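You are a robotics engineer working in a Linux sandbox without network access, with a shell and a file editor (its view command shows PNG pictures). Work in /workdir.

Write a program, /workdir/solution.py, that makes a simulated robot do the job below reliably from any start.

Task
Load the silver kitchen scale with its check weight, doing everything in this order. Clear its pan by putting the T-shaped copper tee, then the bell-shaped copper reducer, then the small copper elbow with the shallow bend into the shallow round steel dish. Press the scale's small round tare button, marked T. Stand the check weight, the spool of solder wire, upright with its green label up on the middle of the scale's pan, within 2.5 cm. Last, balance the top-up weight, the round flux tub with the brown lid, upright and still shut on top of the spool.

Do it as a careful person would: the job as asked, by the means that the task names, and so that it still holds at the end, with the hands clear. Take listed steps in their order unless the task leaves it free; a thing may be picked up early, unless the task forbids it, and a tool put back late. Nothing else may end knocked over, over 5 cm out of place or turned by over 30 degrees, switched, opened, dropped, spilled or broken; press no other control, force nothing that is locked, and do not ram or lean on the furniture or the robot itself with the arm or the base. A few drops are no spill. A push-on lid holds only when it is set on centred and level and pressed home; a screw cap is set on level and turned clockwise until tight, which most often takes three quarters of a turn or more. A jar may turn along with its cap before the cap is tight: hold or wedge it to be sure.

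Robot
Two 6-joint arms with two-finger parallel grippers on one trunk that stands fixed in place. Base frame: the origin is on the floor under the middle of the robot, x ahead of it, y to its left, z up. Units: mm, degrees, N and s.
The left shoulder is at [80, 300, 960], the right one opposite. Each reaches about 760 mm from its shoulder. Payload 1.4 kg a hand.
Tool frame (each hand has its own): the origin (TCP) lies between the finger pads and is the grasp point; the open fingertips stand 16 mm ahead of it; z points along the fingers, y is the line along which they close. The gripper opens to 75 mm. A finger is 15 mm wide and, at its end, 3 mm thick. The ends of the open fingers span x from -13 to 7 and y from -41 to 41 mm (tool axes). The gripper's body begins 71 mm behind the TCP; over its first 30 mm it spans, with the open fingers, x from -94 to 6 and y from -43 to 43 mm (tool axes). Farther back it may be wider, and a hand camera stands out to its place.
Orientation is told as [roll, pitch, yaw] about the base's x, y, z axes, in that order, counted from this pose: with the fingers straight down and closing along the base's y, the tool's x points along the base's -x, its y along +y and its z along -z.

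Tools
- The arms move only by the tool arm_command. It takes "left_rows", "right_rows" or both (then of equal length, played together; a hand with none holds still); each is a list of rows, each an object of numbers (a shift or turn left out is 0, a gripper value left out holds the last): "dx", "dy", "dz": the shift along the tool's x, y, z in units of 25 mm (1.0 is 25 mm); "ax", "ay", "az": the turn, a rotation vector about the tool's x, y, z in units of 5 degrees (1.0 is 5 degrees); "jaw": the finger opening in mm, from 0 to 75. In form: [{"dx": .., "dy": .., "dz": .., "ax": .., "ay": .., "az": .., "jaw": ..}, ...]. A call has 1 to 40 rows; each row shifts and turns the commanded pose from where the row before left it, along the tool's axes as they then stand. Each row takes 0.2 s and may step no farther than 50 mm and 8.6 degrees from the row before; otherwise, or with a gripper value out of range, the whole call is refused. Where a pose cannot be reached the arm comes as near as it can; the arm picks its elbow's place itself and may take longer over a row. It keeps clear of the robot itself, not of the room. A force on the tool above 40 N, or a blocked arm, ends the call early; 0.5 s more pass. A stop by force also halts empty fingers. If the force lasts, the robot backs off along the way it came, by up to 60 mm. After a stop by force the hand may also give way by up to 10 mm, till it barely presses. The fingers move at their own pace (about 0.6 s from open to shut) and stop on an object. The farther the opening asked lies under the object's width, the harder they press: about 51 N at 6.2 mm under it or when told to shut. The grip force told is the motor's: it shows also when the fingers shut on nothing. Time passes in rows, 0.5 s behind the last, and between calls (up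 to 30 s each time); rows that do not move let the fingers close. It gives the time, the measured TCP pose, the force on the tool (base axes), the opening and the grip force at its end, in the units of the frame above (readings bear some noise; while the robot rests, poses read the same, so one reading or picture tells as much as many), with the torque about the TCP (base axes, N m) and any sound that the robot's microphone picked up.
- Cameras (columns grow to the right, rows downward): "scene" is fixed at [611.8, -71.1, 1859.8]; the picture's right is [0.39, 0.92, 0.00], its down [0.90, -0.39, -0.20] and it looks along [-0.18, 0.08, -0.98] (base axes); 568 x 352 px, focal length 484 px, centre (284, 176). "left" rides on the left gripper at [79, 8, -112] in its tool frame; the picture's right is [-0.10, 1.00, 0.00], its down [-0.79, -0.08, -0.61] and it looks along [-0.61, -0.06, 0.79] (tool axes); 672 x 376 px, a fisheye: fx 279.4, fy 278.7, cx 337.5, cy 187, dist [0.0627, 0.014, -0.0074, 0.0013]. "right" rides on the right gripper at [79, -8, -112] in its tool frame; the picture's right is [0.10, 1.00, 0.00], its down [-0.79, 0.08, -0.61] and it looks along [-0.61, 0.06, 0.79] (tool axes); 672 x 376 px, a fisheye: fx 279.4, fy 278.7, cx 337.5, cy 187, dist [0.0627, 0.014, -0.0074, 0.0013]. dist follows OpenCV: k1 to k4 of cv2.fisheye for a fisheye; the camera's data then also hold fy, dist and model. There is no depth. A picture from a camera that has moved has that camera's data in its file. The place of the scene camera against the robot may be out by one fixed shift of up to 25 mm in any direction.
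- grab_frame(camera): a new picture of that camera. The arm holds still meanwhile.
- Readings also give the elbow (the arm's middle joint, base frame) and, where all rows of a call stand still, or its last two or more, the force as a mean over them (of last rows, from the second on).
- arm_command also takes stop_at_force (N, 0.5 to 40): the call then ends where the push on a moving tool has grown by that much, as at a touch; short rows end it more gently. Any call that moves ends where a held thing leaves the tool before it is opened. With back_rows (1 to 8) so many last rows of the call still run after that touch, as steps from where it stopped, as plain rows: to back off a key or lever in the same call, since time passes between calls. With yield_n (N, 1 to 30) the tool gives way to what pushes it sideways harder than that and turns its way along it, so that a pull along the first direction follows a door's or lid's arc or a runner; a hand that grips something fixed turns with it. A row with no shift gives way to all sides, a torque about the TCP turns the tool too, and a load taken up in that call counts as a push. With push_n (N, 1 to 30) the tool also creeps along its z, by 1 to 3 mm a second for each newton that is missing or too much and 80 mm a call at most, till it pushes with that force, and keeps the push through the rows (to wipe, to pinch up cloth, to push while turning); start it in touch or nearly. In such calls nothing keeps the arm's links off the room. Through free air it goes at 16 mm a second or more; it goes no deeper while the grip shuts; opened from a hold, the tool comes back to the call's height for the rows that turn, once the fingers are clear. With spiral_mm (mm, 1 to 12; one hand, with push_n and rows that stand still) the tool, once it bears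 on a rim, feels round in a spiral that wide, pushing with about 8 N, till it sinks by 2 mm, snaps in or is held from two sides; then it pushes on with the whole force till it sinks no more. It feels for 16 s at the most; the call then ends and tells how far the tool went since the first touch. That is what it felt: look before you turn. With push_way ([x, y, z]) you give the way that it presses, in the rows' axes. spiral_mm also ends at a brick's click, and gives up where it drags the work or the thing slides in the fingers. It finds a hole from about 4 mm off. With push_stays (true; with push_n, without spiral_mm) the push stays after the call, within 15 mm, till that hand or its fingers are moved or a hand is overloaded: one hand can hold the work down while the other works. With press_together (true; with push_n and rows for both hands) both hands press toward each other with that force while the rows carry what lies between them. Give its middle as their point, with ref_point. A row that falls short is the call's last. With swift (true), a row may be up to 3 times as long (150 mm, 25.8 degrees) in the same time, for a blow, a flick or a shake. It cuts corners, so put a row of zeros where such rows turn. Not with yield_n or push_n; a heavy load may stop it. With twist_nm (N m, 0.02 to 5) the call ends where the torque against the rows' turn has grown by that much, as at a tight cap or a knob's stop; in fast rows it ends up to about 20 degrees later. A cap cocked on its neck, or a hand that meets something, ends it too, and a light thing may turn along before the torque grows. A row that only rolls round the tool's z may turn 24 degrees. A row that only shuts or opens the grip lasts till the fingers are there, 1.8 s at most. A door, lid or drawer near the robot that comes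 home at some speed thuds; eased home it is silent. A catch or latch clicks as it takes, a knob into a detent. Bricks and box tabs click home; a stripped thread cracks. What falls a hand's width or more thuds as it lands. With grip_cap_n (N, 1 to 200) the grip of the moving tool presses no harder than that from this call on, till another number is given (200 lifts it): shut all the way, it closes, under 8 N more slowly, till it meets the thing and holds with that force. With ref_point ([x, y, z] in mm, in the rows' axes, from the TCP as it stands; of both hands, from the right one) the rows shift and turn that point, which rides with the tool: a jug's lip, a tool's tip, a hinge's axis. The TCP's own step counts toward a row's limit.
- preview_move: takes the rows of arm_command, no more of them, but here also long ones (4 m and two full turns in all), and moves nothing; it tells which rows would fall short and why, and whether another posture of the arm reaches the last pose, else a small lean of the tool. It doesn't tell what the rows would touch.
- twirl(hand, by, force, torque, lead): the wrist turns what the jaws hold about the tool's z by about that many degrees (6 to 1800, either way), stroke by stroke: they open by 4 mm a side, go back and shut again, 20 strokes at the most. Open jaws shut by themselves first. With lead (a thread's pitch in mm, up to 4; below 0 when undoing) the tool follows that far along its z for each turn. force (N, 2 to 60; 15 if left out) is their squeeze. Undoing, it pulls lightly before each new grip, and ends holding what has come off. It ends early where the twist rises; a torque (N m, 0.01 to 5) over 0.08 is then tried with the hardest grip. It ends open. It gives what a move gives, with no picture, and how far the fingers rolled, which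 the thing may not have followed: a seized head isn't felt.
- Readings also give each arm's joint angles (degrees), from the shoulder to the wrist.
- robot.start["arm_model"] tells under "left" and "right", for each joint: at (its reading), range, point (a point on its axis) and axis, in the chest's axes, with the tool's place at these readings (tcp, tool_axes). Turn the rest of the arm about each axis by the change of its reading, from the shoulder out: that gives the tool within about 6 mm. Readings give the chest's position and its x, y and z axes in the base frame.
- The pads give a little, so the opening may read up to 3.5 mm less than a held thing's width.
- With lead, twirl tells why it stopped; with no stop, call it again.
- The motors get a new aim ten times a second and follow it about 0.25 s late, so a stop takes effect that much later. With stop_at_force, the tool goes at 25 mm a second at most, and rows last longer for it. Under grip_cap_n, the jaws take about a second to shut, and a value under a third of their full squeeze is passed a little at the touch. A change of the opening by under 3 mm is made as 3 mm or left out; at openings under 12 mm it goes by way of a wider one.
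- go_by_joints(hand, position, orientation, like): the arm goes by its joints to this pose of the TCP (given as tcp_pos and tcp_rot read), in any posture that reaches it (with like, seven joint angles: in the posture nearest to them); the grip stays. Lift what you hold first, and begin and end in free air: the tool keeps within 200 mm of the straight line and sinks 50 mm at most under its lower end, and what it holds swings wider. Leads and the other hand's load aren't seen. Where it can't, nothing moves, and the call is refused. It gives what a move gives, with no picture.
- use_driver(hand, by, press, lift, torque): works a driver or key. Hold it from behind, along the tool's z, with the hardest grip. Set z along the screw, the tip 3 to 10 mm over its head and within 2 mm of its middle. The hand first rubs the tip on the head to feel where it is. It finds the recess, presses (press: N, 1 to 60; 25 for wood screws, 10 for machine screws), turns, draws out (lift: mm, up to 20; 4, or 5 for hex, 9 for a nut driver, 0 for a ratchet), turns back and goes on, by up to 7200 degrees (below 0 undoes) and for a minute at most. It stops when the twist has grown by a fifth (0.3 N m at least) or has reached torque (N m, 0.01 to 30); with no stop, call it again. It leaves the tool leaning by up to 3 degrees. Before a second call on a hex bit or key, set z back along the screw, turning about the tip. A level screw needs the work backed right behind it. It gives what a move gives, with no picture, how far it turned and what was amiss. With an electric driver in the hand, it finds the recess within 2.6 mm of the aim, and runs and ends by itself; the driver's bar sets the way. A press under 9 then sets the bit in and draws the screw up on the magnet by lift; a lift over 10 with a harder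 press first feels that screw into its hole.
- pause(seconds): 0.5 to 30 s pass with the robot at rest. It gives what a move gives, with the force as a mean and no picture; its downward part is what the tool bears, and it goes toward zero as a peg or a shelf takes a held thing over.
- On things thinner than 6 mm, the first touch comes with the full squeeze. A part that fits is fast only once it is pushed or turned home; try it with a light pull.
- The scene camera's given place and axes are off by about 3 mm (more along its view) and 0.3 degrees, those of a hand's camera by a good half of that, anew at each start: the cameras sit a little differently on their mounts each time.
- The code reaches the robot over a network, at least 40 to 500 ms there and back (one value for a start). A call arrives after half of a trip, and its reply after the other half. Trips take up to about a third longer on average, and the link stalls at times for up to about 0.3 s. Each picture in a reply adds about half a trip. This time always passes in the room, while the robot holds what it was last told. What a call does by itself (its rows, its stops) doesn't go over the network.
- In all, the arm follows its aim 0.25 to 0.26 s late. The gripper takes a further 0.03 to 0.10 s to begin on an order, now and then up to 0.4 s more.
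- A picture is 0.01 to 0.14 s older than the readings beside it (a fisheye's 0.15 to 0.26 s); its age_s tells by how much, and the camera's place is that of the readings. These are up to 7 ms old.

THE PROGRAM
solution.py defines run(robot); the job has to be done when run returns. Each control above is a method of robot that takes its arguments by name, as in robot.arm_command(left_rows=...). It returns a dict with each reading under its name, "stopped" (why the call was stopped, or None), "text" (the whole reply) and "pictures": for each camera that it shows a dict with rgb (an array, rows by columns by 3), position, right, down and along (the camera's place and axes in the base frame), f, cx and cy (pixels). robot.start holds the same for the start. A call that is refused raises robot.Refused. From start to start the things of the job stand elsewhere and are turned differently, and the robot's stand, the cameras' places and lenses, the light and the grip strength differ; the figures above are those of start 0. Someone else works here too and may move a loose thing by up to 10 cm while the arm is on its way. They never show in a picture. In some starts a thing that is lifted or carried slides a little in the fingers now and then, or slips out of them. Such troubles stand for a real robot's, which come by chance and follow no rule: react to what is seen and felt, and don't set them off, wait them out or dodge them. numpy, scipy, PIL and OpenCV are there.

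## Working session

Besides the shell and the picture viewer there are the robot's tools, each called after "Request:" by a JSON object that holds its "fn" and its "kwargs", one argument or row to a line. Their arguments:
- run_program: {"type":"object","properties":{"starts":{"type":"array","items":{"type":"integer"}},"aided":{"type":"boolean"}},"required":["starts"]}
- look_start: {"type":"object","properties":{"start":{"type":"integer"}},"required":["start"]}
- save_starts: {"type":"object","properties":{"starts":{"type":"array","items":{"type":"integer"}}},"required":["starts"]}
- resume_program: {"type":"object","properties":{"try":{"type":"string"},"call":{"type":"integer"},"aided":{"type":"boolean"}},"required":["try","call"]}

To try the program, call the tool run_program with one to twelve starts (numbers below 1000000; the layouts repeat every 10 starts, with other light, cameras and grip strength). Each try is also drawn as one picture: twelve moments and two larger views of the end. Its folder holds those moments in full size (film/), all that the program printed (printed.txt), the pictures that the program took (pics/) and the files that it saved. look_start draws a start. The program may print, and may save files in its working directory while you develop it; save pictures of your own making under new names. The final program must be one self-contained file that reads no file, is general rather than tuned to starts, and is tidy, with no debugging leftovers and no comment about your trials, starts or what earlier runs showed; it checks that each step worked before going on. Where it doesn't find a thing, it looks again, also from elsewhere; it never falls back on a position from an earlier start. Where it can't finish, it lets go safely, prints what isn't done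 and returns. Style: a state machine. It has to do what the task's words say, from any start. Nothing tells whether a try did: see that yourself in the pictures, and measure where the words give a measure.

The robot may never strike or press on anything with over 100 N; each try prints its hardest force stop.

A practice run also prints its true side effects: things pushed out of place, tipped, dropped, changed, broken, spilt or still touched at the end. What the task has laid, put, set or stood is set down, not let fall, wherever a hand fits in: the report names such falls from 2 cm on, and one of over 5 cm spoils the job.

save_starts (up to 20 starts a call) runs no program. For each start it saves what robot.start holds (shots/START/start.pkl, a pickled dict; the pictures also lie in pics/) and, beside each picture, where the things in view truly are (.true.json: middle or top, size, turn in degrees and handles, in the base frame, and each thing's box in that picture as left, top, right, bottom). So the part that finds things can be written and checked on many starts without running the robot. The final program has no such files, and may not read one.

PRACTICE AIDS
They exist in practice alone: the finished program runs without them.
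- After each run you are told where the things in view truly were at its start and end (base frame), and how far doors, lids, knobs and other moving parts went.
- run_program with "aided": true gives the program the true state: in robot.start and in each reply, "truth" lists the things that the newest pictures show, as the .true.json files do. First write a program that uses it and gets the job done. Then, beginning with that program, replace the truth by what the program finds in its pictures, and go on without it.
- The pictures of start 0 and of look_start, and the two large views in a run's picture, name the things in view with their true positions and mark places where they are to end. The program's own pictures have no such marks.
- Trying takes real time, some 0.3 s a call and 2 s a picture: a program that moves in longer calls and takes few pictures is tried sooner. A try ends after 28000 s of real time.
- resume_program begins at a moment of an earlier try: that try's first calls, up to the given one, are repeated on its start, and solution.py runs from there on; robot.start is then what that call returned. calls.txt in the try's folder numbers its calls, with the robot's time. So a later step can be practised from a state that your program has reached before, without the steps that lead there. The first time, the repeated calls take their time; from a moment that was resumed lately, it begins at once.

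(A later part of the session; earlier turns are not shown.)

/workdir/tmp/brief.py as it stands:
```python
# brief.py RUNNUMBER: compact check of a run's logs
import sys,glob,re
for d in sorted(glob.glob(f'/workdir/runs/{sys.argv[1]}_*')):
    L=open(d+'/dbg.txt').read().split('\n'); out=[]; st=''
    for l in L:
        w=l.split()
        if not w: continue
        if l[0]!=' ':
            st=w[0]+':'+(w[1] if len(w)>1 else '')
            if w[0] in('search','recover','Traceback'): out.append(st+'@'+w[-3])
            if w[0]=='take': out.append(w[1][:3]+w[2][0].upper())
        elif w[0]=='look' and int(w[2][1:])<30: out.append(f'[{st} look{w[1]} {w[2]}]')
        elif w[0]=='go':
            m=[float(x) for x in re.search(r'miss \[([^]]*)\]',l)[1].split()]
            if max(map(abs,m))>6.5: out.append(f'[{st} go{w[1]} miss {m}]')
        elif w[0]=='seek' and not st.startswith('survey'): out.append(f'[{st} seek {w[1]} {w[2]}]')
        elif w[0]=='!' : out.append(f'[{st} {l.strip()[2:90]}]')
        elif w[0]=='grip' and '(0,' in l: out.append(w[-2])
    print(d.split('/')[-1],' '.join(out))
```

Request:
{"fn": "run_program", "kwargs": {
  "starts": [430,431,432,433,434,435,436,437,438,439]
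}}

```text
start 430: the program ran to its end; ended at 266 s after 116 calls; force stops 0; side effects: none; picture: runs/036_start430/film.png
truly, at the start (base frame, mm): copper tee middle [608.0, 67.0, 919.0], turned 90.0 degrees; steel parts dish middle [646.0, 214.0, 911.0], turned 170.0 degrees; copper reducer coupling middle [619.0, -33.0, 942.0], turned -18.0 degrees; shallow copper elbow middle [545.0, 75.0, 917.0], turned 90.0 degrees; kitchen scale tare button middle [474.0, -35.0, 909.0], slid to -0.0 (shut 0.0, open 2.0); solder wire spool middle [556.0, -214.0, 911.0], turned 90.0 degrees; kitchen scale pan top [578.0, 20.0, 908.0], turned -90.0 degrees; flux tub middle [460.0, 210.0, 908.0], turned 90.0 degrees; flux tub lid middle [460.0, 210.0, 924.0], turned 90.0 degrees; eighth bend of the thin copper strip middle [420.0, 541.0, 890.0], turned to -0.0 degrees (shut 0.0, open 70.0); seventh bend of the thin copper strip middle [457.0, 542.0, 890.0], turned to -0.0 degrees (shut 0.0, open 70.0); sixth bend of the thin copper strip middle [493.0, 542.0, 890.0], turned to -0.0 degrees (shut 0.0, open 70.0); fifth bend of the thin copper strip middle [529.0, 543.0, 890.0], turned to -0.0 degrees (shut 0.0, open 70.0); thin copper strip middle [565.0, 543.0, 890.0], turned 90.0 degrees; kitchen scale middle [560.0, 20.0, 899.0], turned -90.0 degrees; fourth bend of the thin copper strip middle [601.0, 544.0, 890.0], turned to -0.0 degrees (shut 0.0, open 70.0)
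truly, at the end (base frame, mm): copper tee middle [667.0, 240.0, 915.0], turned 94.0 degrees; steel parts dish middle [646.0, 214.0, 911.0], turned 170.0 degrees; copper reducer coupling middle [668.0, 186.0, 938.0], turned -27.0 degrees; shallow copper elbow middle [622.0, 206.0, 913.0], turned 35.0 degrees; kitchen scale tare button middle [474.0, -35.0, 909.0], slid to -0.0 (shut 0.0, open 2.0); solder wire spool middle [559.0, 16.0, 929.0], turned 113.0 degrees; kitchen scale pan top [578.0, 20.0, 908.0], turned -90.0 degrees; flux tub middle [583.0, 31.0, 968.0], turned 75.0 degrees
truly, parts that move: kitchen scale tare button slides from 0 (shut) to 2 (open) mm: -0 at the start, -0 to 2 on the way, -0 at the end; eighth bend of the thin copper strip turns from 0 (shut) to 70 (open) degrees: -0 at the start, -0 to -0 on the way, -0 at the end; seventh bend of the thin copper strip turns from 0 (shut) to 70 (open) degrees: -0 at the start, -0 to -0 on the way, -0 at the end; sixth bend of the thin copper strip turns from 0 (shut) to 70 (open) degrees: -0 at the start, -0 to -0 on the way, -0 at the end; fifth bend of the thin copper strip turns from 0 (shut) to 70 (open) degrees: -0 at the start, -0 to -0 on the way, -0 at the end; fourth bend of the thin copper strip turns from 0 (shut) to 70 (open) degrees: -0 at the start, -0 to -0 on the way, -0 at the end; third bend of the thin copper strip turns from 0 (shut) to 70 (open) degrees: -0 at the start, -0 to -0 on the way, -0 at the end; second bend of the thin copper strip turns from 0 (shut) to 70 (open) degrees: -0 at the start, -0 to -0 on the way, -0 at the end
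The job is done.

start 431: the program ran to its end; ended at 267 s after 120 calls; force stops 0; side effects: none; picture: runs/036_start431/film.png
truly, at the start (base frame, mm): copper tee middle [558.0, 117.0, 919.0], turned 90.0 degrees; steel parts dish middle [589.0, 258.0, 911.0], turned 81.0 degrees; copper reducer coupling middle [472.0, 39.0, 942.0], turned 70.0 degrees; shallow copper elbow middle [495.0, 125.0, 917.0], turned 90.0 degrees; kitchen scale tare button middle [424.0, 15.0, 909.0], slid to -0.0 (shut 0.0, open 2.0); solder wire spool middle [490.0, -142.0, 911.0], turned 90.0 degrees; kitchen scale pan top [528.0, 70.0, 908.0], turned -90.0 degrees; flux tub middle [410.0, 260.0, 908.0], turned 90.0 degrees; flux tub lid middle [410.0, 260.0, 924.0], turned 90.0 degrees; kitchen scale middle [510.0, 70.0, 899.0], turned -90.0 degrees; tape measure middle [660.0, -130.0, 923.0], turned 120.0 degrees; eighth bend of the thin copper strip middle [370.0, 591.0, 890.0], turned to -0.0 degrees (shut 0.0, open 70.0); seventh bend of the thin copper strip middle [407.0, 592.0, 890.0], turned to -0.0 degrees (shut 0.0, open 70.0); sixth bend of the thin copper strip middle [443.0, 592.0, 890.0], turned to -0.0 degrees (shut 0.0, open 70.0); fifth bend of the thin copper strip middle [479.0, 593.0, 890.0], turned to -0.0 degrees (shut 0.0, open 70.0); thin copper strip middle [515.0, 593.0, 890.0], turned 90.0 degrees
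truly, at the end (base frame, mm): copper tee middle [597.0, 286.0, 915.0], turned 91.0 degrees; steel parts dish middle [589.0, 258.0, 911.0], turned 81.0 degrees; copper reducer coupling middle [600.0, 228.0, 938.0], turned 63.0 degrees; shallow copper elbow middle [562.0, 252.0, 913.0], turned 63.0 degrees; kitchen scale tare button middle [424.0, 15.0, 909.0], slid to -0.0 (shut 0.0, open 2.0); solder wire spool middle [512.0, 60.0, 929.0], turned 127.0 degrees; kitchen scale pan top [528.0, 70.0, 908.0], turned -90.0 degrees; flux tub middle [539.0, 78.0, 968.0], turned 71.0 degrees; eighth bend of the thin copper strip middle [370.0, 591.0, 890.0], turned to -0.0 degrees (shut 0.0, open 70.0); seventh bend of the thin copper strip middle [407.0, 592.0, 890.0], turned to -0.0 degrees (shut 0.0, open 70.0); sixth bend of the thin copper strip middle [443.0, 592.0, 890.0], turned to -0.0 degrees (shut 0.0, open 70.0); fifth bend of the thin copper strip middle [479.0, 593.0, 890.0], turned to -0.0 degrees (shut 0.0, open 70.0); thin copper strip middle [515.0, 593.0, 890.0], turned 90.0 degrees; first bend of the large copper sheet middle [578.0, 650.0, 890.0], turned to -0.0 degrees (shut 0.0, open 45.0); flux tub lid middle [539.0, 78.0, 984.0], turned 71.0 degrees; kitchen scale middle [510.0, 70.0, 899.0], turned -90.0 degrees
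truly, parts that move: kitchen scale tare button slides from 0 (shut) to 2 (open) mm: -0 at the start, -0 to 2 on the way, -0 at the end; eighth bend of the thin copper strip turns from 0 (shut) to 70 (open) degrees: -0 at the start, -0 to -0 on the way, -0 at the end; seventh bend of the thin copper strip turns from 0 (shut) to 70 (open) degrees: -0 at the start, -0 to -0 on the way, -0 at the end; sixth bend of the thin copper strip turns from 0 (shut) to 70 (open) degrees: -0 at the start, -0 to -0 on the way, -0 at the end; fifth bend of the thin copper strip turns from 0 (shut) to 70 (open) degrees: -0 at the start, -0 to -0 on the way, -0 at the end; fourth bend of the thin copper strip turns from 0 (shut) to 70 (open) degrees: -0 at the start, -0 to -0 on the way, -0 at the end; third bend of the thin copper strip turns from 0 (shut) to 70 (open) degrees: -0 at the start, -0 to -0 on the way, -0 at the end; first bend of the thin copper strip turns from 0 (shut) to 70 (open) degrees: -0 at the start, -0 to -0 on the way, -0 at the end
Found the spool in a new pose.
The job is done.

start 432: the program ran to its end; ended at 351 s after 201 calls; force stops 0; side effects: none; picture: runs/036_start432/film.png
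truly, at the start (base frame, mm): copper tee middle [558.0, 67.0, 919.0], turned 90.0 degrees; steel parts dish middle [544.0, 206.0, 911.0], turned 174.0 degrees; copper reducer coupling middle [467.0, -2.0, 942.0], turned 96.0 degrees; shallow copper elbow middle [495.0, 75.0, 917.0], turned 90.0 degrees; kitchen scale tare button middle [424.0, -35.0, 909.0], slid to -0.0 (shut 0.0, open 2.0); solder wire spool middle [520.0, -207.0, 911.0], turned 90.0 degrees; kitchen scale pan top [528.0, 20.0, 908.0], turned -90.0 degrees; flux tub middle [410.0, 210.0, 908.0], turned 90.0 degrees; flux tub lid middle [410.0, 210.0, 924.0], turned 90.0 degrees; eighth bend of the thin copper strip middle [370.0, 541.0, 890.0], turned to -0.0 degrees (shut 0.0, open 70.0); seventh bend of the thin copper strip middle [407.0, 542.0, 890.0], turned to -0.0 degrees (shut 0.0, open 70.0); sixth bend of the thin copper strip middle [443.0, 542.0, 890.0], turned to -0.0 degrees (shut 0.0, open 70.0); fifth bend of the thin copper strip middle [479.0, 543.0, 890.0], turned to -0.0 degrees (shut 0.0, open 70.0); thin copper strip middle [515.0, 543.0, 890.0], turned 90.0 degrees; fourth bend of the thin copper strip middle [551.0, 544.0, 890.0], turned to -0.0 degrees (shut 0.0, open 70.0); kitchen scale middle [510.0, 20.0, 899.0], turned -90.0 degrees
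truly, at the end (base frame, mm): copper tee middle [558.0, 231.0, 915.0], turned 58.0 degrees; steel parts dish middle [544.0, 206.0, 911.0], turned 174.0 degrees; copper reducer coupling middle [552.0, 184.0, 938.0], turned 160.0 degrees; shallow copper elbow middle [516.0, 201.0, 913.0], turned 80.0 degrees; kitchen scale tare button middle [424.0, -35.0, 909.0], slid to -0.0 (shut 0.0, open 2.0); solder wire spool middle [513.0, 14.0, 929.0], turned 122.0 degrees; kitchen scale pan top [528.0, 20.0, 908.0], turned -90.0 degrees; flux tub middle [415.0, 209.0, 908.0], turned 90.0 degrees; flux tub lid middle [415.0, 209.0, 924.0], turned 90.0 degrees; kitchen scale middle [510.0, 20.0, 899.0], turned -90.0 degrees; fifth bend of the thin copper strip middle [479.0, 543.0, 890.0], turned to -0.0 degrees (shut 0.0, open 70.0); thin copper strip middle [515.0, 543.0, 890.0], turned 90.0 degrees; fourth bend of the thin copper strip middle [551.0, 544.0, 890.0], turned to -0.0 degrees (shut 0.0, open 70.0); third bend of the thin copper strip middle [587.0, 544.0, 890.0], turned to -0.0 degrees (shut 0.0, open 70.0); second bend of the thin copper strip middle [623.0, 545.0, 890.0], turned to -0.0 degrees (shut 0.0, open 70.0); first bend of the thin copper strip middle [659.0, 546.0, 890.0], turned to -0.0 degrees (shut 0.0, open 70.0)
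truly, parts that move: kitchen scale tare button slides from 0 (shut) to 2 (open) mm: -0 at the start, -0 to 2 on the way, -0 at the end; eighth bend of the thin copper strip turns from 0 (shut) to 70 (open) degrees: -0 at the start, -0 to -0 on the way, -0 at the end; seventh bend of the thin copper strip turns from 0 (shut) to 70 (open) degrees: -0 at the start, -0 to -0 on the way, -0 at the end; sixth bend of the thin copper strip turns from 0 (shut) to 70 (open) degrees: -0 at the start, -0 to -0 on the way, -0 at the end; fifth bend of the thin copper strip turns from 0 (shut) to 70 (open) degrees: -0 at the start, -0 to -0 on the way, -0 at the end; fourth bend of the thin copper strip turns from 0 (shut) to 70 (open) degrees: -0 at the start, -0 to -0 on the way, -0 at the end; third bend of the thin copper strip turns from 0 (shut) to 70 (open) degrees: -0 at the start, -0 to -0 on the way, -0 at the end; second bend of the thin copper strip turns from 0 (shut) to 70 (open) degrees: -0 at the start, -0 to -0 on the way, -0 at the end
Trouble in take (tub): the tub clings to the fingers
Trouble in recover (tub): the way is out of reach
Trouble in recover (tub): the way is out of reach
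Trouble in recover (tub): the way is out of reach
Trouble in recover (tub): the way is out of reach
Trouble in recover (tub): the way is out of reach
Trouble in recover (tub): the way is out of reach
Trouble in recover (tub): the way is out of reach
Trouble in recover (tub): the way is out of reach
Trouble in recover (tub): the way is out of reach
Trouble in recover (tub): the way is out of reach
Trouble in recover (tub): the way is out of reach
Trouble in recover (tub): the way is out of reach
Trouble in recover (tub): the way is out of reach
Trouble in recover (tub): the way is out of reach
Trouble in recover (tub): the way is out of reach
Trouble in recover (tub): the way is out of reach
Trouble in recover (tub): the way is out of reach
Trouble in recover (tub): the way is out of reach
Trouble in recover (tub): the way is out of reach
Trouble in recover (tub): the way is out of reach
Trouble in recover (tub): the way is out of reach
Trouble in recover (tub): the way is out of reach
Trouble in recover (tub): the way is out of reach
Trouble in recover (tub): the way is out of reach
Trouble in recover (tub): the way is out of reach
Trouble in recover (tub): the way is out of reach
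Trouble in recover (tub): the way is out of reach
Trouble in recover (tub): the way is out of reach
Trouble in recover (tub): the way is out of reach
Trouble in recover (tub): the way is out of reach
Trouble in recover (tub): the way is out of reach
Not done: balance the tub on the spool

start 433: the program ran to its end; ended at 263 s after 114 calls; force stops 0; side effects: none; picture: runs/036_start433/film.png
truly, at the start (base frame, mm): copper tee middle [558.0, 117.0, 919.0], turned 90.0 degrees; steel parts dish middle [654.0, 261.0, 911.0], turned -108.0 degrees; copper reducer coupling middle [493.0, 49.0, 942.0], turned 173.0 degrees; shallow copper elbow middle [495.0, 125.0, 917.0], turned 90.0 degrees; kitchen scale tare button middle [424.0, 15.0, 909.0], slid to -0.0 (shut 0.0, open 2.0); solder wire spool middle [447.0, -133.0, 911.0], turned 90.0 degrees; kitchen scale pan top [528.0, 70.0, 908.0], turned -90.0 degrees; flux tub middle [410.0, 260.0, 908.0], turned 90.0 degrees; flux tub lid middle [410.0, 260.0, 924.0], turned 90.0 degrees; kitchen scale middle [510.0, 70.0, 899.0], turned -90.0 degrees; tape measure middle [660.0, -130.0, 923.0], turned 120.0 degrees; eighth bend of the thin copper strip middle [370.0, 591.0, 890.0], turned to -0.0 degrees (shut 0.0, open 70.0); seventh bend of the thin copper strip middle [407.0, 592.0, 890.0], turned to -0.0 degrees (shut 0.0, open 70.0); sixth bend of the thin copper strip middle [443.0, 592.0, 890.0], turned to -0.0 degrees (shut 0.0, open 70.0); fifth bend of the thin copper strip middle [479.0, 593.0, 890.0], turned to -0.0 degrees (shut 0.0, open 70.0); thin copper strip middle [515.0, 593.0, 890.0], turned 90.0 degrees
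truly, at the end (base frame, mm): copper tee middle [672.0, 294.0, 915.0], turned 104.0 degrees; steel parts dish middle [654.0, 261.0, 911.0], turned -108.0 degrees; copper reducer coupling middle [661.0, 237.0, 938.0], turned -164.0 degrees; shallow copper elbow middle [629.0, 268.0, 913.0], turned 58.0 degrees; kitchen scale tare button middle [424.0, 15.0, 909.0], slid to -0.0 (shut 0.0, open 2.0); solder wire spool middle [505.0, 65.0, 929.0], turned 109.0 degrees; kitchen scale pan top [528.0, 70.0, 908.0], turned -90.0 degrees; flux tub middle [541.0, 73.0, 968.0], turned 70.0 degrees; thin copper strip middle [515.0, 593.0, 890.0], turned 90.0 degrees; fourth bend of the thin copper strip middle [551.0, 594.0, 890.0], turned to -0.0 degrees (shut 0.0, open 70.0); third bend of the thin copper strip middle [587.0, 594.0, 890.0], turned to -0.0 degrees (shut 0.0, open 70.0); first bend of the large copper sheet middle [578.0, 650.0, 890.0], turned to -0.0 degrees (shut 0.0, open 45.0); second bend of the thin copper strip middle [623.0, 595.0, 890.0], turned to -0.0 degrees (shut 0.0, open 70.0); second bend of the large copper sheet middle [578.0, 707.0, 890.0], turned to -0.0 degrees (shut 0.0, open 45.0)
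truly, parts that move: kitchen scale tare button slides from 0 (shut) to 2 (open) mm: -0 at the start, -0 to 2 on the way, -0 at the end; eighth bend of the thin copper strip turns from 0 (shut) to 70 (open) degrees: -0 at the start, -0 to -0 on the way, -0 at the end; seventh bend of the thin copper strip turns from 0 (shut) to 70 (open) degrees: -0 at the start, -0 to -0 on the way, -0 at the end; sixth bend of the thin copper strip turns from 0 (shut) to 70 (open) degrees: -0 at the start, -0 to -0 on the way, -0 at the end; fifth bend of the thin copper strip turns from 0 (shut) to 70 (open) degrees: -0 at the start, -0 to -0 on the way, -0 at the end; fourth bend of the thin copper strip turns from 0 (shut) to 70 (open) degrees: -0 at the start, -0 to -0 on the way, -0 at the end; third bend of the thin copper strip turns from 0 (shut) to 70 (open) degrees: -0 at the start, -0 to -0 on the way, -0 at the end; first bend of the thin copper strip turns from 0 (shut) to 70 (open) degrees: -0 at the start, -0 to -0 on the way, -0 at the end
The job is done.

start 434: the program ran to its end; ended at 341 s after 158 calls; force stops 0; side effects: none; picture: runs/036_start434/film.png
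truly, at the start (base frame, mm): copper tee middle [558.0, 67.0, 919.0], turned 90.0 degrees; steel parts dish middle [562.0, 217.0, 911.0], turned -113.0 degrees; copper reducer coupling middle [500.0, -4.0, 942.0], turned 32.0 degrees; shallow copper elbow middle [495.0, 75.0, 917.0], turned 90.0 degrees; kitchen scale tare button middle [424.0, -35.0, 909.0], slid to -0.0 (shut 0.0, open 2.0); solder wire spool middle [467.0, -161.0, 911.0], turned 90.0 degrees; kitchen scale pan top [528.0, 20.0, 908.0], turned -90.0 degrees; flux tub middle [410.0, 210.0, 908.0], turned 90.0 degrees; flux tub lid middle [410.0, 210.0, 924.0], turned 90.0 degrees; eighth bend of the thin copper strip middle [370.0, 541.0, 890.0], turned to -0.0 degrees (shut 0.0, open 70.0); seventh bend of the thin copper strip middle [407.0, 542.0, 890.0], turned to -0.0 degrees (shut 0.0, open 70.0); sixth bend of the thin copper strip middle [443.0, 542.0, 890.0], turned to -0.0 degrees (shut 0.0, open 70.0); fifth bend of the thin copper strip middle [479.0, 543.0, 890.0], turned to -0.0 degrees (shut 0.0, open 70.0); thin copper strip middle [515.0, 543.0, 890.0], turned 90.0 degrees; fourth bend of the thin copper strip middle [551.0, 544.0, 890.0], turned to -0.0 degrees (shut 0.0, open 70.0); kitchen scale middle [510.0, 20.0, 899.0], turned -90.0 degrees
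truly, at the end (base frame, mm): copper tee middle [542.0, 279.0, 924.0], turned -151.0 degrees; steel parts dish middle [566.0, 245.0, 911.0], turned -114.0 degrees; copper reducer coupling middle [593.0, 226.0, 938.0], turned 58.0 degrees; shallow copper elbow middle [537.0, 228.0, 913.0], turned 54.0 degrees; kitchen scale tare button middle [424.0, -35.0, 909.0], slid to -0.0 (shut 0.0, open 2.0); solder wire spool middle [501.0, 13.0, 929.0], turned 118.0 degrees; kitchen scale pan top [528.0, 20.0, 908.0], turned -90.0 degrees; flux tub middle [532.0, 27.0, 968.0], turned 76.0 degrees; eighth bend of the thin copper strip middle [370.0, 541.0, 890.0], turned to -0.0 degrees (shut 0.0, open 70.0); seventh bend of the thin copper strip middle [407.0, 542.0, 890.0], turned to -0.0 degrees (shut 0.0, open 70.0); sixth bend of the thin copper strip middle [443.0, 542.0, 890.0], turned to -0.0 degrees (shut 0.0, open 70.0); fifth bend of the thin copper strip middle [479.0, 543.0, 890.0], turned to -0.0 degrees (shut 0.0, open 70.0); thin copper strip middle [515.0, 543.0, 890.0], turned 90.0 degrees; fourth bend of the thin copper strip middle [551.0, 544.0, 890.0], turned to -0.0 degrees (shut 0.0, open 70.0); third bend of the thin copper strip middle [587.0, 544.0, 890.0], turned to -0.0 degrees (shut 0.0, open 70.0); first bend of the large copper sheet middle [578.0, 600.0, 890.0], turned to -0.0 degrees (shut 0.0, open 45.0)
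truly, parts that move: kitchen scale tare button slides from 0 (shut) to 2 (open) mm: -0 at the start, -0 to 2 on the way, -0 at the end; eighth bend of the thin copper strip turns from 0 (shut) to 70 (open) degrees: -0 at the start, -0 to -0 on the way, -0 at the end; seventh bend of the thin copper strip turns from 0 (shut) to 70 (open) degrees: -0 at the start, -0 to -0 on the way, -0 at the end; sixth bend of the thin copper strip turns from 0 (shut) to 70 (open) degrees: -0 at the start, -0 to -0 on the way, -0 at the end; fifth bend of the thin copper strip turns from 0 (shut) to 70 (open) degrees: -0 at the start, -0 to -0 on the way, -0 at the end; fourth bend of the thin copper strip turns from 0 (shut) to 70 (open) degrees: -0 at the start, -0 to -0 on the way, -0 at the end; third bend of the thin copper strip turns from 0 (shut) to 70 (open) degrees: -0 at the start, -0 to -0 on the way, -0 at the end; second bend of the thin copper strip turns from 0 (shut) to 70 (open) degrees: -0 at the start, -0 to -0 on the way, -0 at the end
Trouble in carry (tee): stopped in row 7 (left hand): the held thing left the tool
Found the tee in a new pose.
Found the tee in a new pose.
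Found the scale in a new pose.
The job is done.

start 435: the program ran to its end; ended at 270 s after 115 calls; force stops 0; side effects: none; picture: runs/036_start435/film.png
truly, at the start (base frame, mm): copper tee middle [558.0, 67.0, 919.0], turned 90.0 degrees; steel parts dish middle [634.0, 220.0, 911.0], turned -103.0 degrees; copper reducer coupling middle [545.0, -4.0, 942.0], turned -142.0 degrees; shallow copper elbow middle [495.0, 75.0, 917.0], turned 90.0 degrees; kitchen scale tare button middle [424.0, -35.0, 909.0], slid to -0.0 (shut 0.0, open 2.0); solder wire spool middle [445.0, -201.0, 911.0], turned 90.0 degrees; kitchen scale pan top [528.0, 20.0, 908.0], turned -90.0 degrees; flux tub middle [410.0, 210.0, 908.0], turned 90.0 degrees; flux tub lid middle [410.0, 210.0, 924.0], turned 90.0 degrees; eighth bend of the thin copper strip middle [370.0, 541.0, 890.0], turned to -0.0 degrees (shut 0.0, open 70.0); seventh bend of the thin copper strip middle [407.0, 542.0, 890.0], turned to -0.0 degrees (shut 0.0, open 70.0); sixth bend of the thin copper strip middle [443.0, 542.0, 890.0], turned to -0.0 degrees (shut 0.0, open 70.0); fifth bend of the thin copper strip middle [479.0, 543.0, 890.0], turned to -0.0 degrees (shut 0.0, open 70.0); thin copper strip middle [515.0, 543.0, 890.0], turned 90.0 degrees; fourth bend of the thin copper strip middle [551.0, 544.0, 890.0], turned to -0.0 degrees (shut 0.0, open 70.0); kitchen scale middle [510.0, 20.0, 899.0], turned -90.0 degrees
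truly, at the end (base frame, mm): copper tee middle [656.0, 245.0, 915.0], turned 101.0 degrees; steel parts dish middle [634.0, 220.0, 911.0], turned -103.0 degrees; copper reducer coupling middle [654.0, 191.0, 938.0], turned -153.0 degrees; shallow copper elbow middle [606.0, 214.0, 913.0], turned 54.0 degrees; kitchen scale tare button middle [424.0, -35.0, 909.0], slid to -0.0 (shut 0.0, open 2.0); solder wire spool middle [513.0, 12.0, 929.0], turned 119.0 degrees; kitchen scale pan top [528.0, 20.0, 908.0], turned -90.0 degrees; flux tub middle [547.0, 25.0, 968.0], turned 76.0 degrees
truly, parts that move: kitchen scale tare button slides from 0 (shut) to 2 (open) mm: -0 at the start, -0 to 2 on the way, -0 at the end; eighth bend of the thin copper strip turns from 0 (shut) to 70 (open) degrees: -0 at the start, -0 to -0 on the way, -0 at the end; seventh bend of the thin copper strip turns from 0 (shut) to 70 (open) degrees: -0 at the start, -0 to -0 on the way, -0 at the end; sixth bend of the thin copper strip turns from 0 (shut) to 70 (open) degrees: -0 at the start, -0 to -0 on the way, -0 at the end; fifth bend of the thin copper strip turns from 0 (shut) to 70 (open) degrees: -0 at the start, -0 to -0 on the way, -0 at the end; fourth bend of the thin copper strip turns from 0 (shut) to 70 (open) degrees: -0 at the start, -0 to -0 on the way, -0 at the end; third bend of the thin copper strip turns from 0 (shut) to 70 (open) degrees: -0 at the start, -0 to -0 on the way, -0 at the end; second bend of the thin copper strip turns from 0 (shut) to 70 (open) degrees: -0 at the start, -0 to -0 on the way, -0 at the end
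The job is done.

start 436: the program ran to its end; ended at 406 s after 155 calls; force stops 0; side effects: none; picture: runs/036_start436/film.png
truly, at the start (base frame, mm): copper tee middle [608.0, 17.0, 919.0], turned 90.0 degrees; steel parts dish middle [664.0, 170.0, 911.0], turned -123.0 degrees; copper reducer coupling middle [509.0, -55.0, 942.0], turned 103.0 degrees; shallow copper elbow middle [545.0, 25.0, 917.0], turned 90.0 degrees; kitchen scale tare button middle [474.0, -85.0, 909.0], slid to -0.0 (shut 0.0, open 2.0); solder wire spool middle [461.0, -267.0, 911.0], turned 90.0 degrees; kitchen scale pan top [578.0, -30.0, 908.0], turned -90.0 degrees; flux tub middle [460.0, 160.0, 908.0], turned 90.0 degrees; flux tub lid middle [460.0, 160.0, 924.0], turned 90.0 degrees; eighth bend of the thin copper strip middle [420.0, 491.0, 890.0], turned to -0.0 degrees (shut 0.0, open 70.0); seventh bend of the thin copper strip middle [457.0, 492.0, 890.0], turned to -0.0 degrees (shut 0.0, open 70.0); sixth bend of the thin copper strip middle [493.0, 492.0, 890.0], turned to -0.0 degrees (shut 0.0, open 70.0); fifth bend of the thin copper strip middle [529.0, 493.0, 890.0], turned to -0.0 degrees (shut 0.0, open 70.0); thin copper strip middle [565.0, 493.0, 890.0], turned 90.0 degrees; fourth bend of the thin copper strip middle [601.0, 494.0, 890.0], turned to -0.0 degrees (shut 0.0, open 70.0); kitchen scale middle [560.0, -30.0, 899.0], turned -90.0 degrees
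truly, at the end (base frame, mm): copper tee middle [684.0, 191.0, 915.0], turned 83.0 degrees; steel parts dish middle [664.0, 170.0, 911.0], turned -123.0 degrees; copper reducer coupling middle [668.0, 140.0, 938.0], turned 127.0 degrees; shallow copper elbow middle [635.0, 172.0, 913.0], turned 49.0 degrees; kitchen scale tare button middle [474.0, -85.0, 909.0], slid to -0.0 (shut 0.0, open 2.0); solder wire spool middle [558.0, -29.0, 929.0], turned 112.0 degrees; kitchen scale pan top [578.0, -30.0, 908.0], turned -90.0 degrees; flux tub middle [587.0, -17.0, 968.0], turned 76.0 degrees; eighth bend of the thin copper strip middle [420.0, 491.0, 890.0], turned to -0.0 degrees (shut 0.0, open 70.0); seventh bend of the thin copper strip middle [457.0, 492.0, 890.0], turned to -0.0 degrees (shut 0.0, open 70.0); sixth bend of the thin copper strip middle [493.0, 492.0, 890.0], turned to -0.0 degrees (shut 0.0, open 70.0); fifth bend of the thin copper strip middle [529.0, 493.0, 890.0], turned to -0.0 degrees (shut 0.0, open 70.0); thin copper strip middle [565.0, 493.0, 890.0], turned 90.0 degrees; fourth bend of the thin copper strip middle [601.0, 494.0, 890.0], turned to -0.0 degrees (shut 0.0, open 70.0); third bend of the thin copper strip middle [637.0, 494.0, 890.0], turned to -0.0 degrees (shut 0.0, open 70.0); first bend of the large copper sheet middle [628.0, 550.0, 890.0], turned to -0.0 degrees (shut 0.0, open 45.0)
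truly, parts that move: kitchen scale tare button slides from 0 (shut) to 2 (open) mm: -0 at the start, -0 to 2 on the way, -0 at the end; eighth bend of the thin copper strip turns from 0 (shut) to 70 (open) degrees: -0 at the start, -0 to -0 on the way, -0 at the end; seventh bend of the thin copper strip turns from 0 (shut) to 70 (open) degrees: -0 at the start, -0 to -0 on the way, -0 at the end; sixth bend of the thin copper strip turns from 0 (shut) to 70 (open) degrees: -0 at the start, -0 to -0 on the way, -0 at the end; fifth bend of the thin copper strip turns from 0 (shut) to 70 (open) degrees: -0 at the start, -0 to -0 on the way, -0 at the end; fourth bend of the thin copper strip turns from 0 (shut) to 70 (open) degrees: -0 at the start, -0 to -0 on the way, -0 at the end; third bend of the thin copper strip turns from 0 (shut) to 70 (open) degrees: -0 at the start, -0 to -0 on the way, -0 at the end; second bend of the thin copper strip turns from 0 (shut) to 70 (open) degrees: -0 at the start, -0 to -0 on the way, -0 at the end
Trouble in take (elbow): stopped in row 3 (left hand): the held thing left the tool
Found the scale in a new pose.
The job is done.

start 437: the program ran to its end; ended at 296 s after 142 calls; force stops 0; side effects: none; picture: runs/036_start437/film.png
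truly, at the start (base frame, mm): copper tee middle [508.0, 17.0, 919.0], turned 90.0 degrees; steel parts dish middle [588.0, 169.0, 911.0], turned -18.0 degrees; copper reducer coupling middle [441.0, -59.0, 942.0], turned 24.0 degrees; shallow copper elbow middle [445.0, 25.0, 917.0], turned 90.0 degrees; kitchen scale tare button middle [374.0, -85.0, 909.0], slid to -0.0 (shut 0.0, open 2.0); solder wire spool middle [461.0, -259.0, 911.0], turned 90.0 degrees; kitchen scale pan top [478.0, -30.0, 908.0], turned -90.0 degrees; flux tub middle [360.0, 160.0, 908.0], turned 90.0 degrees; eighth bend of the thin copper strip middle [320.0, 491.0, 890.0], turned to -0.0 degrees (shut 0.0, open 70.0); seventh bend of the thin copper strip middle [357.0, 492.0, 890.0], turned to -0.0 degrees (shut 0.0, open 70.0); sixth bend of the thin copper strip middle [393.0, 492.0, 890.0], turned to -0.0 degrees (shut 0.0, open 70.0); fifth bend of the thin copper strip middle [429.0, 493.0, 890.0], turned to -0.0 degrees (shut 0.0, open 70.0); thin copper strip middle [465.0, 493.0, 890.0], turned 90.0 degrees; tape measure middle [610.0, -230.0, 923.0], turned 120.0 degrees; fourth bend of the thin copper strip middle [501.0, 494.0, 890.0], turned to -0.0 degrees (shut 0.0, open 70.0); first bend of the large copper sheet middle [528.0, 550.0, 890.0], turned to -0.0 degrees (shut 0.0, open 45.0)
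truly, at the end (base frame, mm): copper tee middle [593.0, 199.0, 915.0], turned 96.0 degrees; steel parts dish middle [588.0, 169.0, 911.0], turned -18.0 degrees; copper reducer coupling middle [609.0, 145.0, 938.0], turned 44.0 degrees; shallow copper elbow middle [567.0, 153.0, 913.0], turned 39.0 degrees; kitchen scale tare button middle [374.0, -85.0, 909.0], slid to -0.0 (shut 0.0, open 2.0); solder wire spool middle [462.0, -46.0, 929.0], turned 129.0 degrees; kitchen scale pan top [478.0, -30.0, 908.0], turned -90.0 degrees; flux tub middle [485.0, -30.0, 968.0], turned 74.0 degrees; eighth bend of the thin copper strip middle [320.0, 491.0, 890.0], turned to -0.0 degrees (shut 0.0, open 70.0); seventh bend of the thin copper strip middle [357.0, 492.0, 890.0], turned to -0.0 degrees (shut 0.0, open 70.0); sixth bend of the thin copper strip middle [393.0, 492.0, 890.0], turned to -0.0 degrees (shut 0.0, open 70.0); fifth bend of the thin copper strip middle [429.0, 493.0, 890.0], turned to -0.0 degrees (shut 0.0, open 70.0); thin copper strip middle [465.0, 493.0, 890.0], turned 90.0 degrees; fourth bend of the thin copper strip middle [501.0, 494.0, 890.0], turned to -0.0 degrees (shut 0.0, open 70.0); first bend of the large copper sheet middle [528.0, 550.0, 890.0], turned to -0.0 degrees (shut 0.0, open 45.0); tape measure middle [610.0, -230.0, 923.0], turned 120.0 degrees
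truly, parts that move: kitchen scale tare button slides from 0 (shut) to 2 (open) mm: -0 at the start, -0 to 2 on the way, -0 at the end; eighth bend of the thin copper strip turns from 0 (shut) to 70 (open) degrees: -0 at the start, -0 to -0 on the way, -0 at the end; seventh bend of the thin copper strip turns from 0 (shut) to 70 (open) degrees: -0 at the start, -0 to -0 on the way, -0 at the end; sixth bend of the thin copper strip turns from 0 (shut) to 70 (open) degrees: -0 at the start, -0 to -0 on the way, -0 at the end; fifth bend of the thin copper strip turns from 0 (shut) to 70 (open) degrees: -0 at the start, -0 to -0 on the way, -0 at the end; fourth bend of the thin copper strip turns from 0 (shut) to 70 (open) degrees: -0 at the start, -0 to -0 on the way, -0 at the end; first bend of the large copper sheet turns from 0 (shut) to 45 (open) degrees: -0 at the start, -0 to -0 on the way, -0 at the end; first bend of the thin copper strip turns from 0 (shut) to 70 (open) degrees: -0 at the start, -0 to -0 on the way, -0 at the end
Found the scale in a new pose.
The job is done.

start 438: the program ran to its end; ended at 282 s after 115 calls; force stops 0; side effects: none; picture: runs/036_start438/film.png
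truly, at the start (base frame, mm): copper tee middle [558.0, 17.0, 919.0], turned 90.0 degrees; steel parts dish middle [655.0, 181.0, 911.0], turned 10.0 degrees; copper reducer coupling middle [477.0, -60.0, 942.0], turned 177.0 degrees; shallow copper elbow middle [495.0, 25.0, 917.0], turned 90.0 degrees; kitchen scale tare button middle [424.0, -85.0, 909.0], slid to -0.0 (shut 0.0, open 2.0); solder wire spool middle [506.0, -228.0, 911.0], turned 90.0 degrees; kitchen scale pan top [528.0, -30.0, 908.0], turned -90.0 degrees; flux tub middle [410.0, 160.0, 908.0], turned 90.0 degrees; flux tub lid middle [410.0, 160.0, 924.0], turned 90.0 degrees; eighth bend of the thin copper strip middle [370.0, 491.0, 890.0], turned to -0.0 degrees (shut 0.0, open 70.0); seventh bend of the thin copper strip middle [407.0, 492.0, 890.0], turned to -0.0 degrees (shut 0.0, open 70.0); sixth bend of the thin copper strip middle [443.0, 492.0, 890.0], turned to -0.0 degrees (shut 0.0, open 70.0); fifth bend of the thin copper strip middle [479.0, 493.0, 890.0], turned to -0.0 degrees (shut 0.0, open 70.0); thin copper strip middle [515.0, 493.0, 890.0], turned 90.0 degrees; fourth bend of the thin copper strip middle [551.0, 494.0, 890.0], turned to -0.0 degrees (shut 0.0, open 70.0); kitchen scale middle [510.0, -30.0, 899.0], turned -90.0 degrees
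truly, at the end (base frame, mm): copper tee middle [675.0, 199.0, 915.0], turned 79.0 degrees; steel parts dish middle [655.0, 181.0, 911.0], turned 10.0 degrees; copper reducer coupling middle [657.0, 150.0, 938.0], turned -156.0 degrees; shallow copper elbow middle [628.0, 182.0, 913.0], turned 53.0 degrees; kitchen scale tare button middle [424.0, -85.0, 909.0], slid to -0.0 (shut 0.0, open 2.0); solder wire spool middle [510.0, -36.0, 929.0], turned 112.0 degrees; kitchen scale pan top [528.0, -30.0, 908.0], turned -90.0 degrees; flux tub middle [541.0, -23.0, 968.0], turned 78.0 degrees; fifth bend of the thin copper strip middle [479.0, 493.0, 890.0], turned to -0.0 degrees (shut 0.0, open 70.0); thin copper strip middle [515.0, 493.0, 890.0], turned 90.0 degrees; fourth bend of the thin copper strip middle [551.0, 494.0, 890.0], turned to -0.0 degrees (shut 0.0, open 70.0); third bend of the thin copper strip middle [587.0, 494.0, 890.0], turned to -0.0 degrees (shut 0.0, open 70.0); first bend of the large copper sheet middle [578.0, 550.0, 890.0], turned to -0.0 degrees (shut 0.0, open 45.0); second bend of the large copper sheet middle [578.0, 607.0, 890.0], turned to -0.0 degrees (shut 0.0, open 45.0); second bend of the thin copper strip middle [623.0, 495.0, 890.0], turned to -0.0 degrees (shut 0.0, open 70.0); first bend of the thin copper strip middle [659.0, 496.0, 890.0], turned to -0.0 degrees (shut 0.0, open 70.0)
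truly, parts that move: kitchen scale tare button slides from 0 (shut) to 2 (open) mm: -0 at the start, -0 to 2 on the way, -0 at the end; eighth bend of the thin copper strip turns from 0 (shut) to 70 (open) degrees: -0 at the start, -0 to -0 on the way, -0 at the end; seventh bend of the thin copper strip turns from 0 (shut) to 70 (open) degrees: -0 at the start, -0 to -0 on the way, -0 at the end; sixth bend of the thin copper strip turns from 0 (shut) to 70 (open) degrees: -0 at the start, -0 to -0 on the way, -0 at the end; fifth bend of the thin copper strip turns from 0 (shut) to 70 (open) degrees: -0 at the start, -0 to -0 on the way, -0 at the end; fourth bend of the thin copper strip turns from 0 (shut) to 70 (open) degrees: -0 at the start, -0 to -0 on the way, -0 at the end; third bend of the thin copper strip turns from 0 (shut) to 70 (open) degrees: -0 at the start, -0 to -0 on the way, -0 at the end; first bend of the thin copper strip turns from 0 (shut) to 70 (open) degrees: -0 at the start, -0 to -0 on the way, -0 at the end
The job is done.

start 439: the program ran to its end; ended at 269 s after 118 calls; force stops 0; side effects: none; picture: runs/036_start439/film.png
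truly, at the start (base frame, mm): copper tee middle [558.0, 67.0, 919.0], turned 90.0 degrees; steel parts dish middle [563.0, 235.0, 911.0], turned 67.0 degrees; copper reducer coupling middle [460.0, -34.0, 942.0], turned 44.0 degrees; shallow copper elbow middle [495.0, 75.0, 917.0], turned 90.0 degrees; kitchen scale tare button middle [424.0, -35.0, 909.0], slid to -0.0 (shut 0.0, open 2.0); solder wire spool middle [434.0, -247.0, 911.0], turned 90.0 degrees; kitchen scale pan top [528.0, 20.0, 908.0], turned -90.0 degrees; flux tub middle [410.0, 210.0, 908.0], turned 90.0 degrees; flux tub lid middle [410.0, 210.0, 924.0], turned 90.0 degrees; eighth bend of the thin copper strip middle [370.0, 541.0, 890.0], turned to -0.0 degrees (shut 0.0, open 70.0); seventh bend of the thin copper strip middle [407.0, 542.0, 890.0], turned to -0.0 degrees (shut 0.0, open 70.0); sixth bend of the thin copper strip middle [443.0, 542.0, 890.0], turned to -0.0 degrees (shut 0.0, open 70.0); fifth bend of the thin copper strip middle [479.0, 543.0, 890.0], turned to -0.0 degrees (shut 0.0, open 70.0); thin copper strip middle [515.0, 543.0, 890.0], turned 90.0 degrees; fourth bend of the thin copper strip middle [551.0, 544.0, 890.0], turned to -0.0 degrees (shut 0.0, open 70.0); kitchen scale middle [510.0, 20.0, 899.0], turned -90.0 degrees
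truly, at the end (base frame, mm): copper tee middle [576.0, 260.0, 915.0], turned 94.0 degrees; steel parts dish middle [563.0, 235.0, 911.0], turned 67.0 degrees; copper reducer coupling middle [574.0, 208.0, 938.0], turned 41.0 degrees; shallow copper elbow middle [526.0, 221.0, 913.0], turned 52.0 degrees; kitchen scale tare button middle [424.0, -35.0, 909.0], slid to -0.0 (shut 0.0, open 2.0); solder wire spool middle [512.0, 13.0, 929.0], turned 116.0 degrees; kitchen scale pan top [528.0, 20.0, 908.0], turned -90.0 degrees; flux tub middle [541.0, 27.0, 968.0], turned 76.0 degrees; eighth bend of the thin copper strip middle [370.0, 541.0, 890.0], turned to -0.0 degrees (shut 0.0, open 70.0); seventh bend of the thin copper strip middle [407.0, 542.0, 890.0], turned to -0.0 degrees (shut 0.0, open 70.0); sixth bend of the thin copper strip middle [443.0, 542.0, 890.0], turned to -0.0 degrees (shut 0.0, open 70.0); first bend of the large copper sheet middle [578.0, 600.0, 890.0], turned to -0.0 degrees (shut 0.0, open 45.0); second bend of the large copper sheet middle [578.0, 657.0, 890.0], turned to -0.0 degrees (shut 0.0, open 45.0)
truly, parts that move: kitchen scale tare button slides from 0 (shut) to 2 (open) mm: -0 at the start, -0 to 2 on the way, -0 at the end; eighth bend of the thin copper strip turns from 0 (shut) to 70 (open) degrees: -0 at the start, -0 to -0 on the way, -0 at the end; seventh bend of the thin copper strip turns from 0 (shut) to 70 (open) degrees: -0 at the start, -0 to -0 on the way, -0 at the end; sixth bend of the thin copper strip turns from 0 (shut) to 70 (open) degrees: -0 at the start, -0 to -0 on the way, -0 at the end; fifth bend of the thin copper strip turns from 0 (shut) to 70 (open) degrees: -0 at the start, -0 to -0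 on the way, -0 at the end; fourth bend of the thin copper strip turns from 0 (shut) to 70 (open) degrees: -0 at the start, -0 to -0 on the way, -0 at the end; third bend of the thin copper strip turns from 0 (shut) to 70 (open) degrees: -0 at the start, -0 to -0 on the way, -0 at the end; first bend of the thin copper strip turns from 0 (shut) to 70 (open) degrees: -0 at the start, -0 to -0 on the way, -0 at the end
The job is done.
```

```bash
cd /workdir; python3 tmp/brief.py 036 | cut -c1-900; echo; sed -n '/^approach tub/,$p' runs/036_start432/dbg.txt | head -48 | cut -c1-170
```

```text
036_start430 teeL 38.8 redL 44.3 elbL 19.2 [press:tare 69 ['heard: click']] spoR 55.5 [carry:spool seek scale 0.43] [carry:spool seek scale 0.11] [set_down:spool seek scale 0.44] [set_down:spool seek scale 0.13] tubL 73.8
036_start431 teeL 39.4 redL 44.6 elbL 18.0 [press:tare seek scale 0.38] [press:tare seek scale 0.24] [press:tare seek scale 0.38] [press:tare seek scale 0.26] [press:tare 71 ['heard: click']] [approach:spool seek spool 0.46] [approach:spool seek spool 0.48] spoR 56.1 tubL 73.5
036_start432 teeL 38.9 redL 44.6 elbL 18.2 [press:tare 73 ['heard: click']] spoR 56.1 tubL [take:tub go102 miss [6.8, -2.2, 5.2]] [take:tub go104 miss [11.3, -3.4, 18.9]] [take:tub go106 miss [15.4, -3.5, 24.8]] [take:tub go108 miss [19.5, -4.5, 31.0]] [take:tub go110 miss [20.7, -5.3, 32.1]] [take:tub look111 s2] [take:tub seek tub 0.50] [take:tub seek tub 0.00] recover:tub@112 [recover:tub go114 miss [9.5, -2.0, 15.2]] [recover:tub look115 s-26] [recover:tub seek tub 0.53] [recover:tub seek tub 0.00] [recover:tub go117 miss [12.1, -2.2, 19.5]] [recover:tub look118 s-65] [recover:tub seek tub 0.53] [recover:tub seek tub 0.00] [recover:tub go121 miss [16.2, -3.2, 26.2]] [recover:tub look122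 s-14] [recover:tub seek tub 0.53] [recover:tub seek tub 0.00] recover:tub@123 [recover:tub go126 miss [16.9, -3.5, 12.8]] [recover:tub look127 s-21] [recover:tub seek tub 0.53] [recover:tub seek tub 0
036_start433 teeL 38.6 redL 44.5 elbL 19.0 [press:tare 71 ['heard: click']] spoL 55.4 [lift:spool look83 s29] tubL 73.6
036_start434 teeL 39.1 [carry:tee 15 ['stopped in row 7 (left hand): the held thing left the tool; the commanded pose is n] recover:tee@16 [make_room:tee go25 miss [-1.9, -12.6, 1.2]] [approach:tee seek tee 0.54] [approach:tee seek tee 0.33] [approach:tee seek tee 0.41] [approach:tee seek tee 0.28] [approach:tee seek tee 0.42] [approach:tee seek tee 0.24] [approach:tee seek tee 0.02] [approach:tee seek tee 0.29] [approach:tee seek tee 0.04] [approach:tee seek tee 0.30] teeL 24.1 redL 44.7 elbL 18.8 [press:tare 111 ['heard: click']] spoR 55.7 [carry:spool seek scale 0.30] [carry:spool seek scale 0.16] [carry:spool seek scale 0.30] [carry:spool seek scale 0.16] [set_down:spool seek scale 0.30] [set_down:spool seek scale 0.11] tubL 73.4
036_start435 teeL 38.9 redL 44.5 elbL 18.6 [press:tare 69 ['heard: click']] spoR 55.5 [set_down:spool seek scale 0.49] [set_down:spool seek scale 0.10] tubL 73.5
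036_start436 teeL 38.7 redL 44.9 elbL [take:elbow 52 ['stopped in row 3 (left hand): the held thing left the tool; the commanded pose is n] recover:elbow@53 [approach:elbow seek elbow 0.01] [approach:elbow seek elbow 0.78] [approach:elbow seek elbow 0.01] [approach:elbow seek elbow 0.67] elbL 14.0 [press:tare seek scale 0.36] [press:tare seek scale 0.32] [press:tare seek scale 0.36] [press:tare seek scale 0.33] [press:tare 89 ['heard: click']] spoR 55.1 [carry:spool seek scale 0.43] [carry:spool seek scale 0.07] [set_down:spool seek scale 0.44] [set_down:spool seek scale 0.15] spoR 54.9 [carry:spool seek scale 0.45] [carry:spool seek scale 0.10] [set_down:spool seek scale 0.45] [set_down:spool seek scale 0.18] tubL 73.5
036_start437 teeL 39.1 redL 44.5 elbL 19.0 [press:tare 71 ['heard: click']] spoR 55.4 [carry:spool seek scale 0.35] [carry:spool seek scale 0.21] [carry:spool seek scale 0.35] [carry:spool seek scale 0.11] [carry:spool seek scale 0.32] [carry:spool seek scale 0.25] [set_down:spool seek scale 0.32] [set_down:spool seek scale 0.05] spoL 55.8 [carry:spool seek scale 0.55] [carry:spool seek scale 0.32] [set_down:spool seek scale 0.54] [set_down:spool seek scale 0.14] tubL 73.4
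036_start438 teeL 38.9 redL 44.2 elbL 18.2 [press:tare 71 ['heard: click']] spoR 55.4 [set_down:spool seek scale 0.52] [set_down:spool seek scale 0.19] tubL 73.3
036_start439 teeL 38.6 redL 44.5 elbL 18.5 [press:tare 73 ['heard: click']] spoR 55.7 [carry:spool seek scale 0.41] [carry:spool seek scale 0.24] [set_down:spool go89 miss [2.2, 0.5, 6.7]] [set_down:spool seek scale 0.41] [set_down:spool seek scale 0.28] tubL 73.6

approach tub None call 95 t 225.0
    go 96 to [338.1 233.2 978.1] miss [ 2.6 -1.3  4.1] 0.3 ln43 w74.9 F [0.1 2.  1.9]
    look 97 s156 err [-13.2  15.8 -15.1] [ 2.1  3.3 -0.3] sca44/91 dis67/27 tub50/73 tee43/35 red63/40 elb4/32 spo40/32
    go 98 to [366.6 226.2 937.9] miss [-0.7  0.5 -0.5] 0.4 ln43 w74.9 F [-0.2  0.6  1.8]
    look 99 s125 err [-13.9  14.7 -15.7] [ 2.   3.4 -0.5] sca42/84 dis75/17 tub50/74 tee24/19 red67/40 spo33/12
take tub left call 99 t 233.5
    go 100 to [387.1 221.6 914.3] miss [-2.9  0.8 -2.9] 0.4 ln43 w74.9 F [-3.7  0.2 -1.3]
    look 101 s99 err [-15.1  14.7 -17. ] [ 1.8  3.5 -0.4] sca42/67 dis79/17 tub51/66d4 tee11/17 red60/30
    go 102 to [366.8 226.5 897.2] miss [ 6.8 -2.2  5.2] 1.9 ln45 w74.9 F [1.2 0.6 1.2]
    look 103 s98 err [-14.9  15.  -17.1] [ 2.   3.3 -0.3] sca41/66 dis53/14 tub66/78 red42/27
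    go 104 to [361.1 227.8 882.7] miss [11.3 -3.4 18.9] 3.5 ln48 w74.9 F [-4.1  1.5  9.4]
    look 105 s82 err [-13.8  15.3 -17.6] [ 2.   3.3 -0.1] sca40/60 tub60/76 red53/21
    go 106 to [357.4 228.5 875.8] miss [15.4 -3.5 24.8] 5.4 ln54 w74.9 F [-9.7  3.  15. ]
    look 107 s65 err [-12.6  15.2 -18.4] [2.1 3.2 0. ] sca46/20 tub48/82 red72/6 spo77/14
    go 108 to [355.5 229.1 868.7] miss [19.5 -4.5 31. ] 7.3 ln61 w74.9 F [-12.8   4.1  13.7]
    look 109 s99 err [-10.8  15.1 -19.3] [1.1 3.5 0. ] sca46/65 tub48/81 spo53/36
    go 110 to [357.8 228.9 867.6] miss [20.7 -5.3 32.1] 8.1 ln69 w74.9 F [-9.3  3.9 10.4]
    look 111 s2 err [ -9.2  14.9 -19.5] [1.  3.5 0.1] sca16/85 dis6/33 tub26/79 tee0/17 red0/12 spo15/60
    seek tub 0.50 [402.  218.2 887.9] 0 1
    seek tub 0.00 [   158.6  46839.4 -10802.3] 0 1
recover tub left call 112 t 255.3
    grip 113 (75.0,) 74.9 0.2
    go 114 to [361.9 227.4 886.8] miss [ 9.5 -2.  15.2] 3.0 ln72 w74.9 F [3.  0.6 1.2]
    look 115 s-26 err [ -8.5  14.8 -19.5] [1.  3.5 0.2] sca14/89 dis4/35 tub18/79 tee0/26 red0/15 spo5/63
    seek tub 0.53 [401.9 217.9 887.9] 0 1
    seek tub 0.00 [ -1338.9  51926.8 -13536.3] 0 1
    go 117 to [358.8 228.3 882. ] miss [12.1 -2.2 19.5] 4.7 ln77 w74.9 F [-0.5 -1.2  4.3]
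    look 118 s-65 err [ -7.8  14.5 -19.1] [1.1 3.5 0.2] sca2/93 dis1/37 tub12/79d2 tee1/25 red0/18 elb0/21 spo0/72
    seek tub 0.53 [402.  217.9 887.9] 0 1
    seek tub 0.00 [  -141.3  61823.6 -20100.1] 0 1
    go 121 to [355.3 229.6 875.5] miss [16.2 -3.2 26.2] 2.6 ln79 w74.9 F [-2.8  1.   4.8]
    look 122 s-14 err [ -7.5  14.3 -18.7] [1.2 3.5 0.2] sca22/93 dis31/38 tub4/74 tee0/27 red0/18 elb0/19 spo5/72
    seek tub 0.53 [402.  217.9 887.9] 0 1
    seek tub 0.00 [   -80.   61553.  -19822.3] 0 1
recover tub left call 123 t 267.9
    grip 124 (75.0,) 74.9 0.0
    go 126 to [355.3 229.8 889.3] miss [16.9 -3.5 12.8] 0.2 ln80 w74.9 F [-0.2  0.5  3.4]
    look 127 s-21 err [ -7.4  14.2 -18.7] [1.2 3.5 0.2] sca21/93 dis30/38 tub3/70d2 tee2/28 red0/18 elb0/19 spo2/73
    seek tub 0.53 [401.9 217.9 887.9] 0 1
    seek tub 0.00 [  -111.9  61598.9 -19633.9] 0 1
    go 130 to [359.5 229.1 882. ] miss [13.4 -2.5 19.8] 0.4 ln80 w74.9 F [-1.   0.6  2.6]
    look 131 s22 err [ -8.8  13.5 -15.6] [1.  3.4 0.2] sca22/93 dis23/39 tub6/79d2 tee14/26 red18/18 elb0/19 spo26/73
    seek tub 0.53 [401.9 218.  887.9] 0 1
    seek tub 0.00 [   210.9  61856.3 -20241.7] 0 1
recover tub left call 132 t 275.4
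    grip 133 (75.0,) 74.9 0.1
    go 135 to [355.2 229.4 892.2] miss [17.  -3.1 12.8] 0.2 ln81 w74.9 F [-1.8 -0.8  3.1]
    look 136 s20 err [ -9.1  12.9 -16.2] [1.  3.6 0.4] sca21/93 dis24/39 tub6/79d3 tee14/26 red20/18 elb0/19 spo25/73
```

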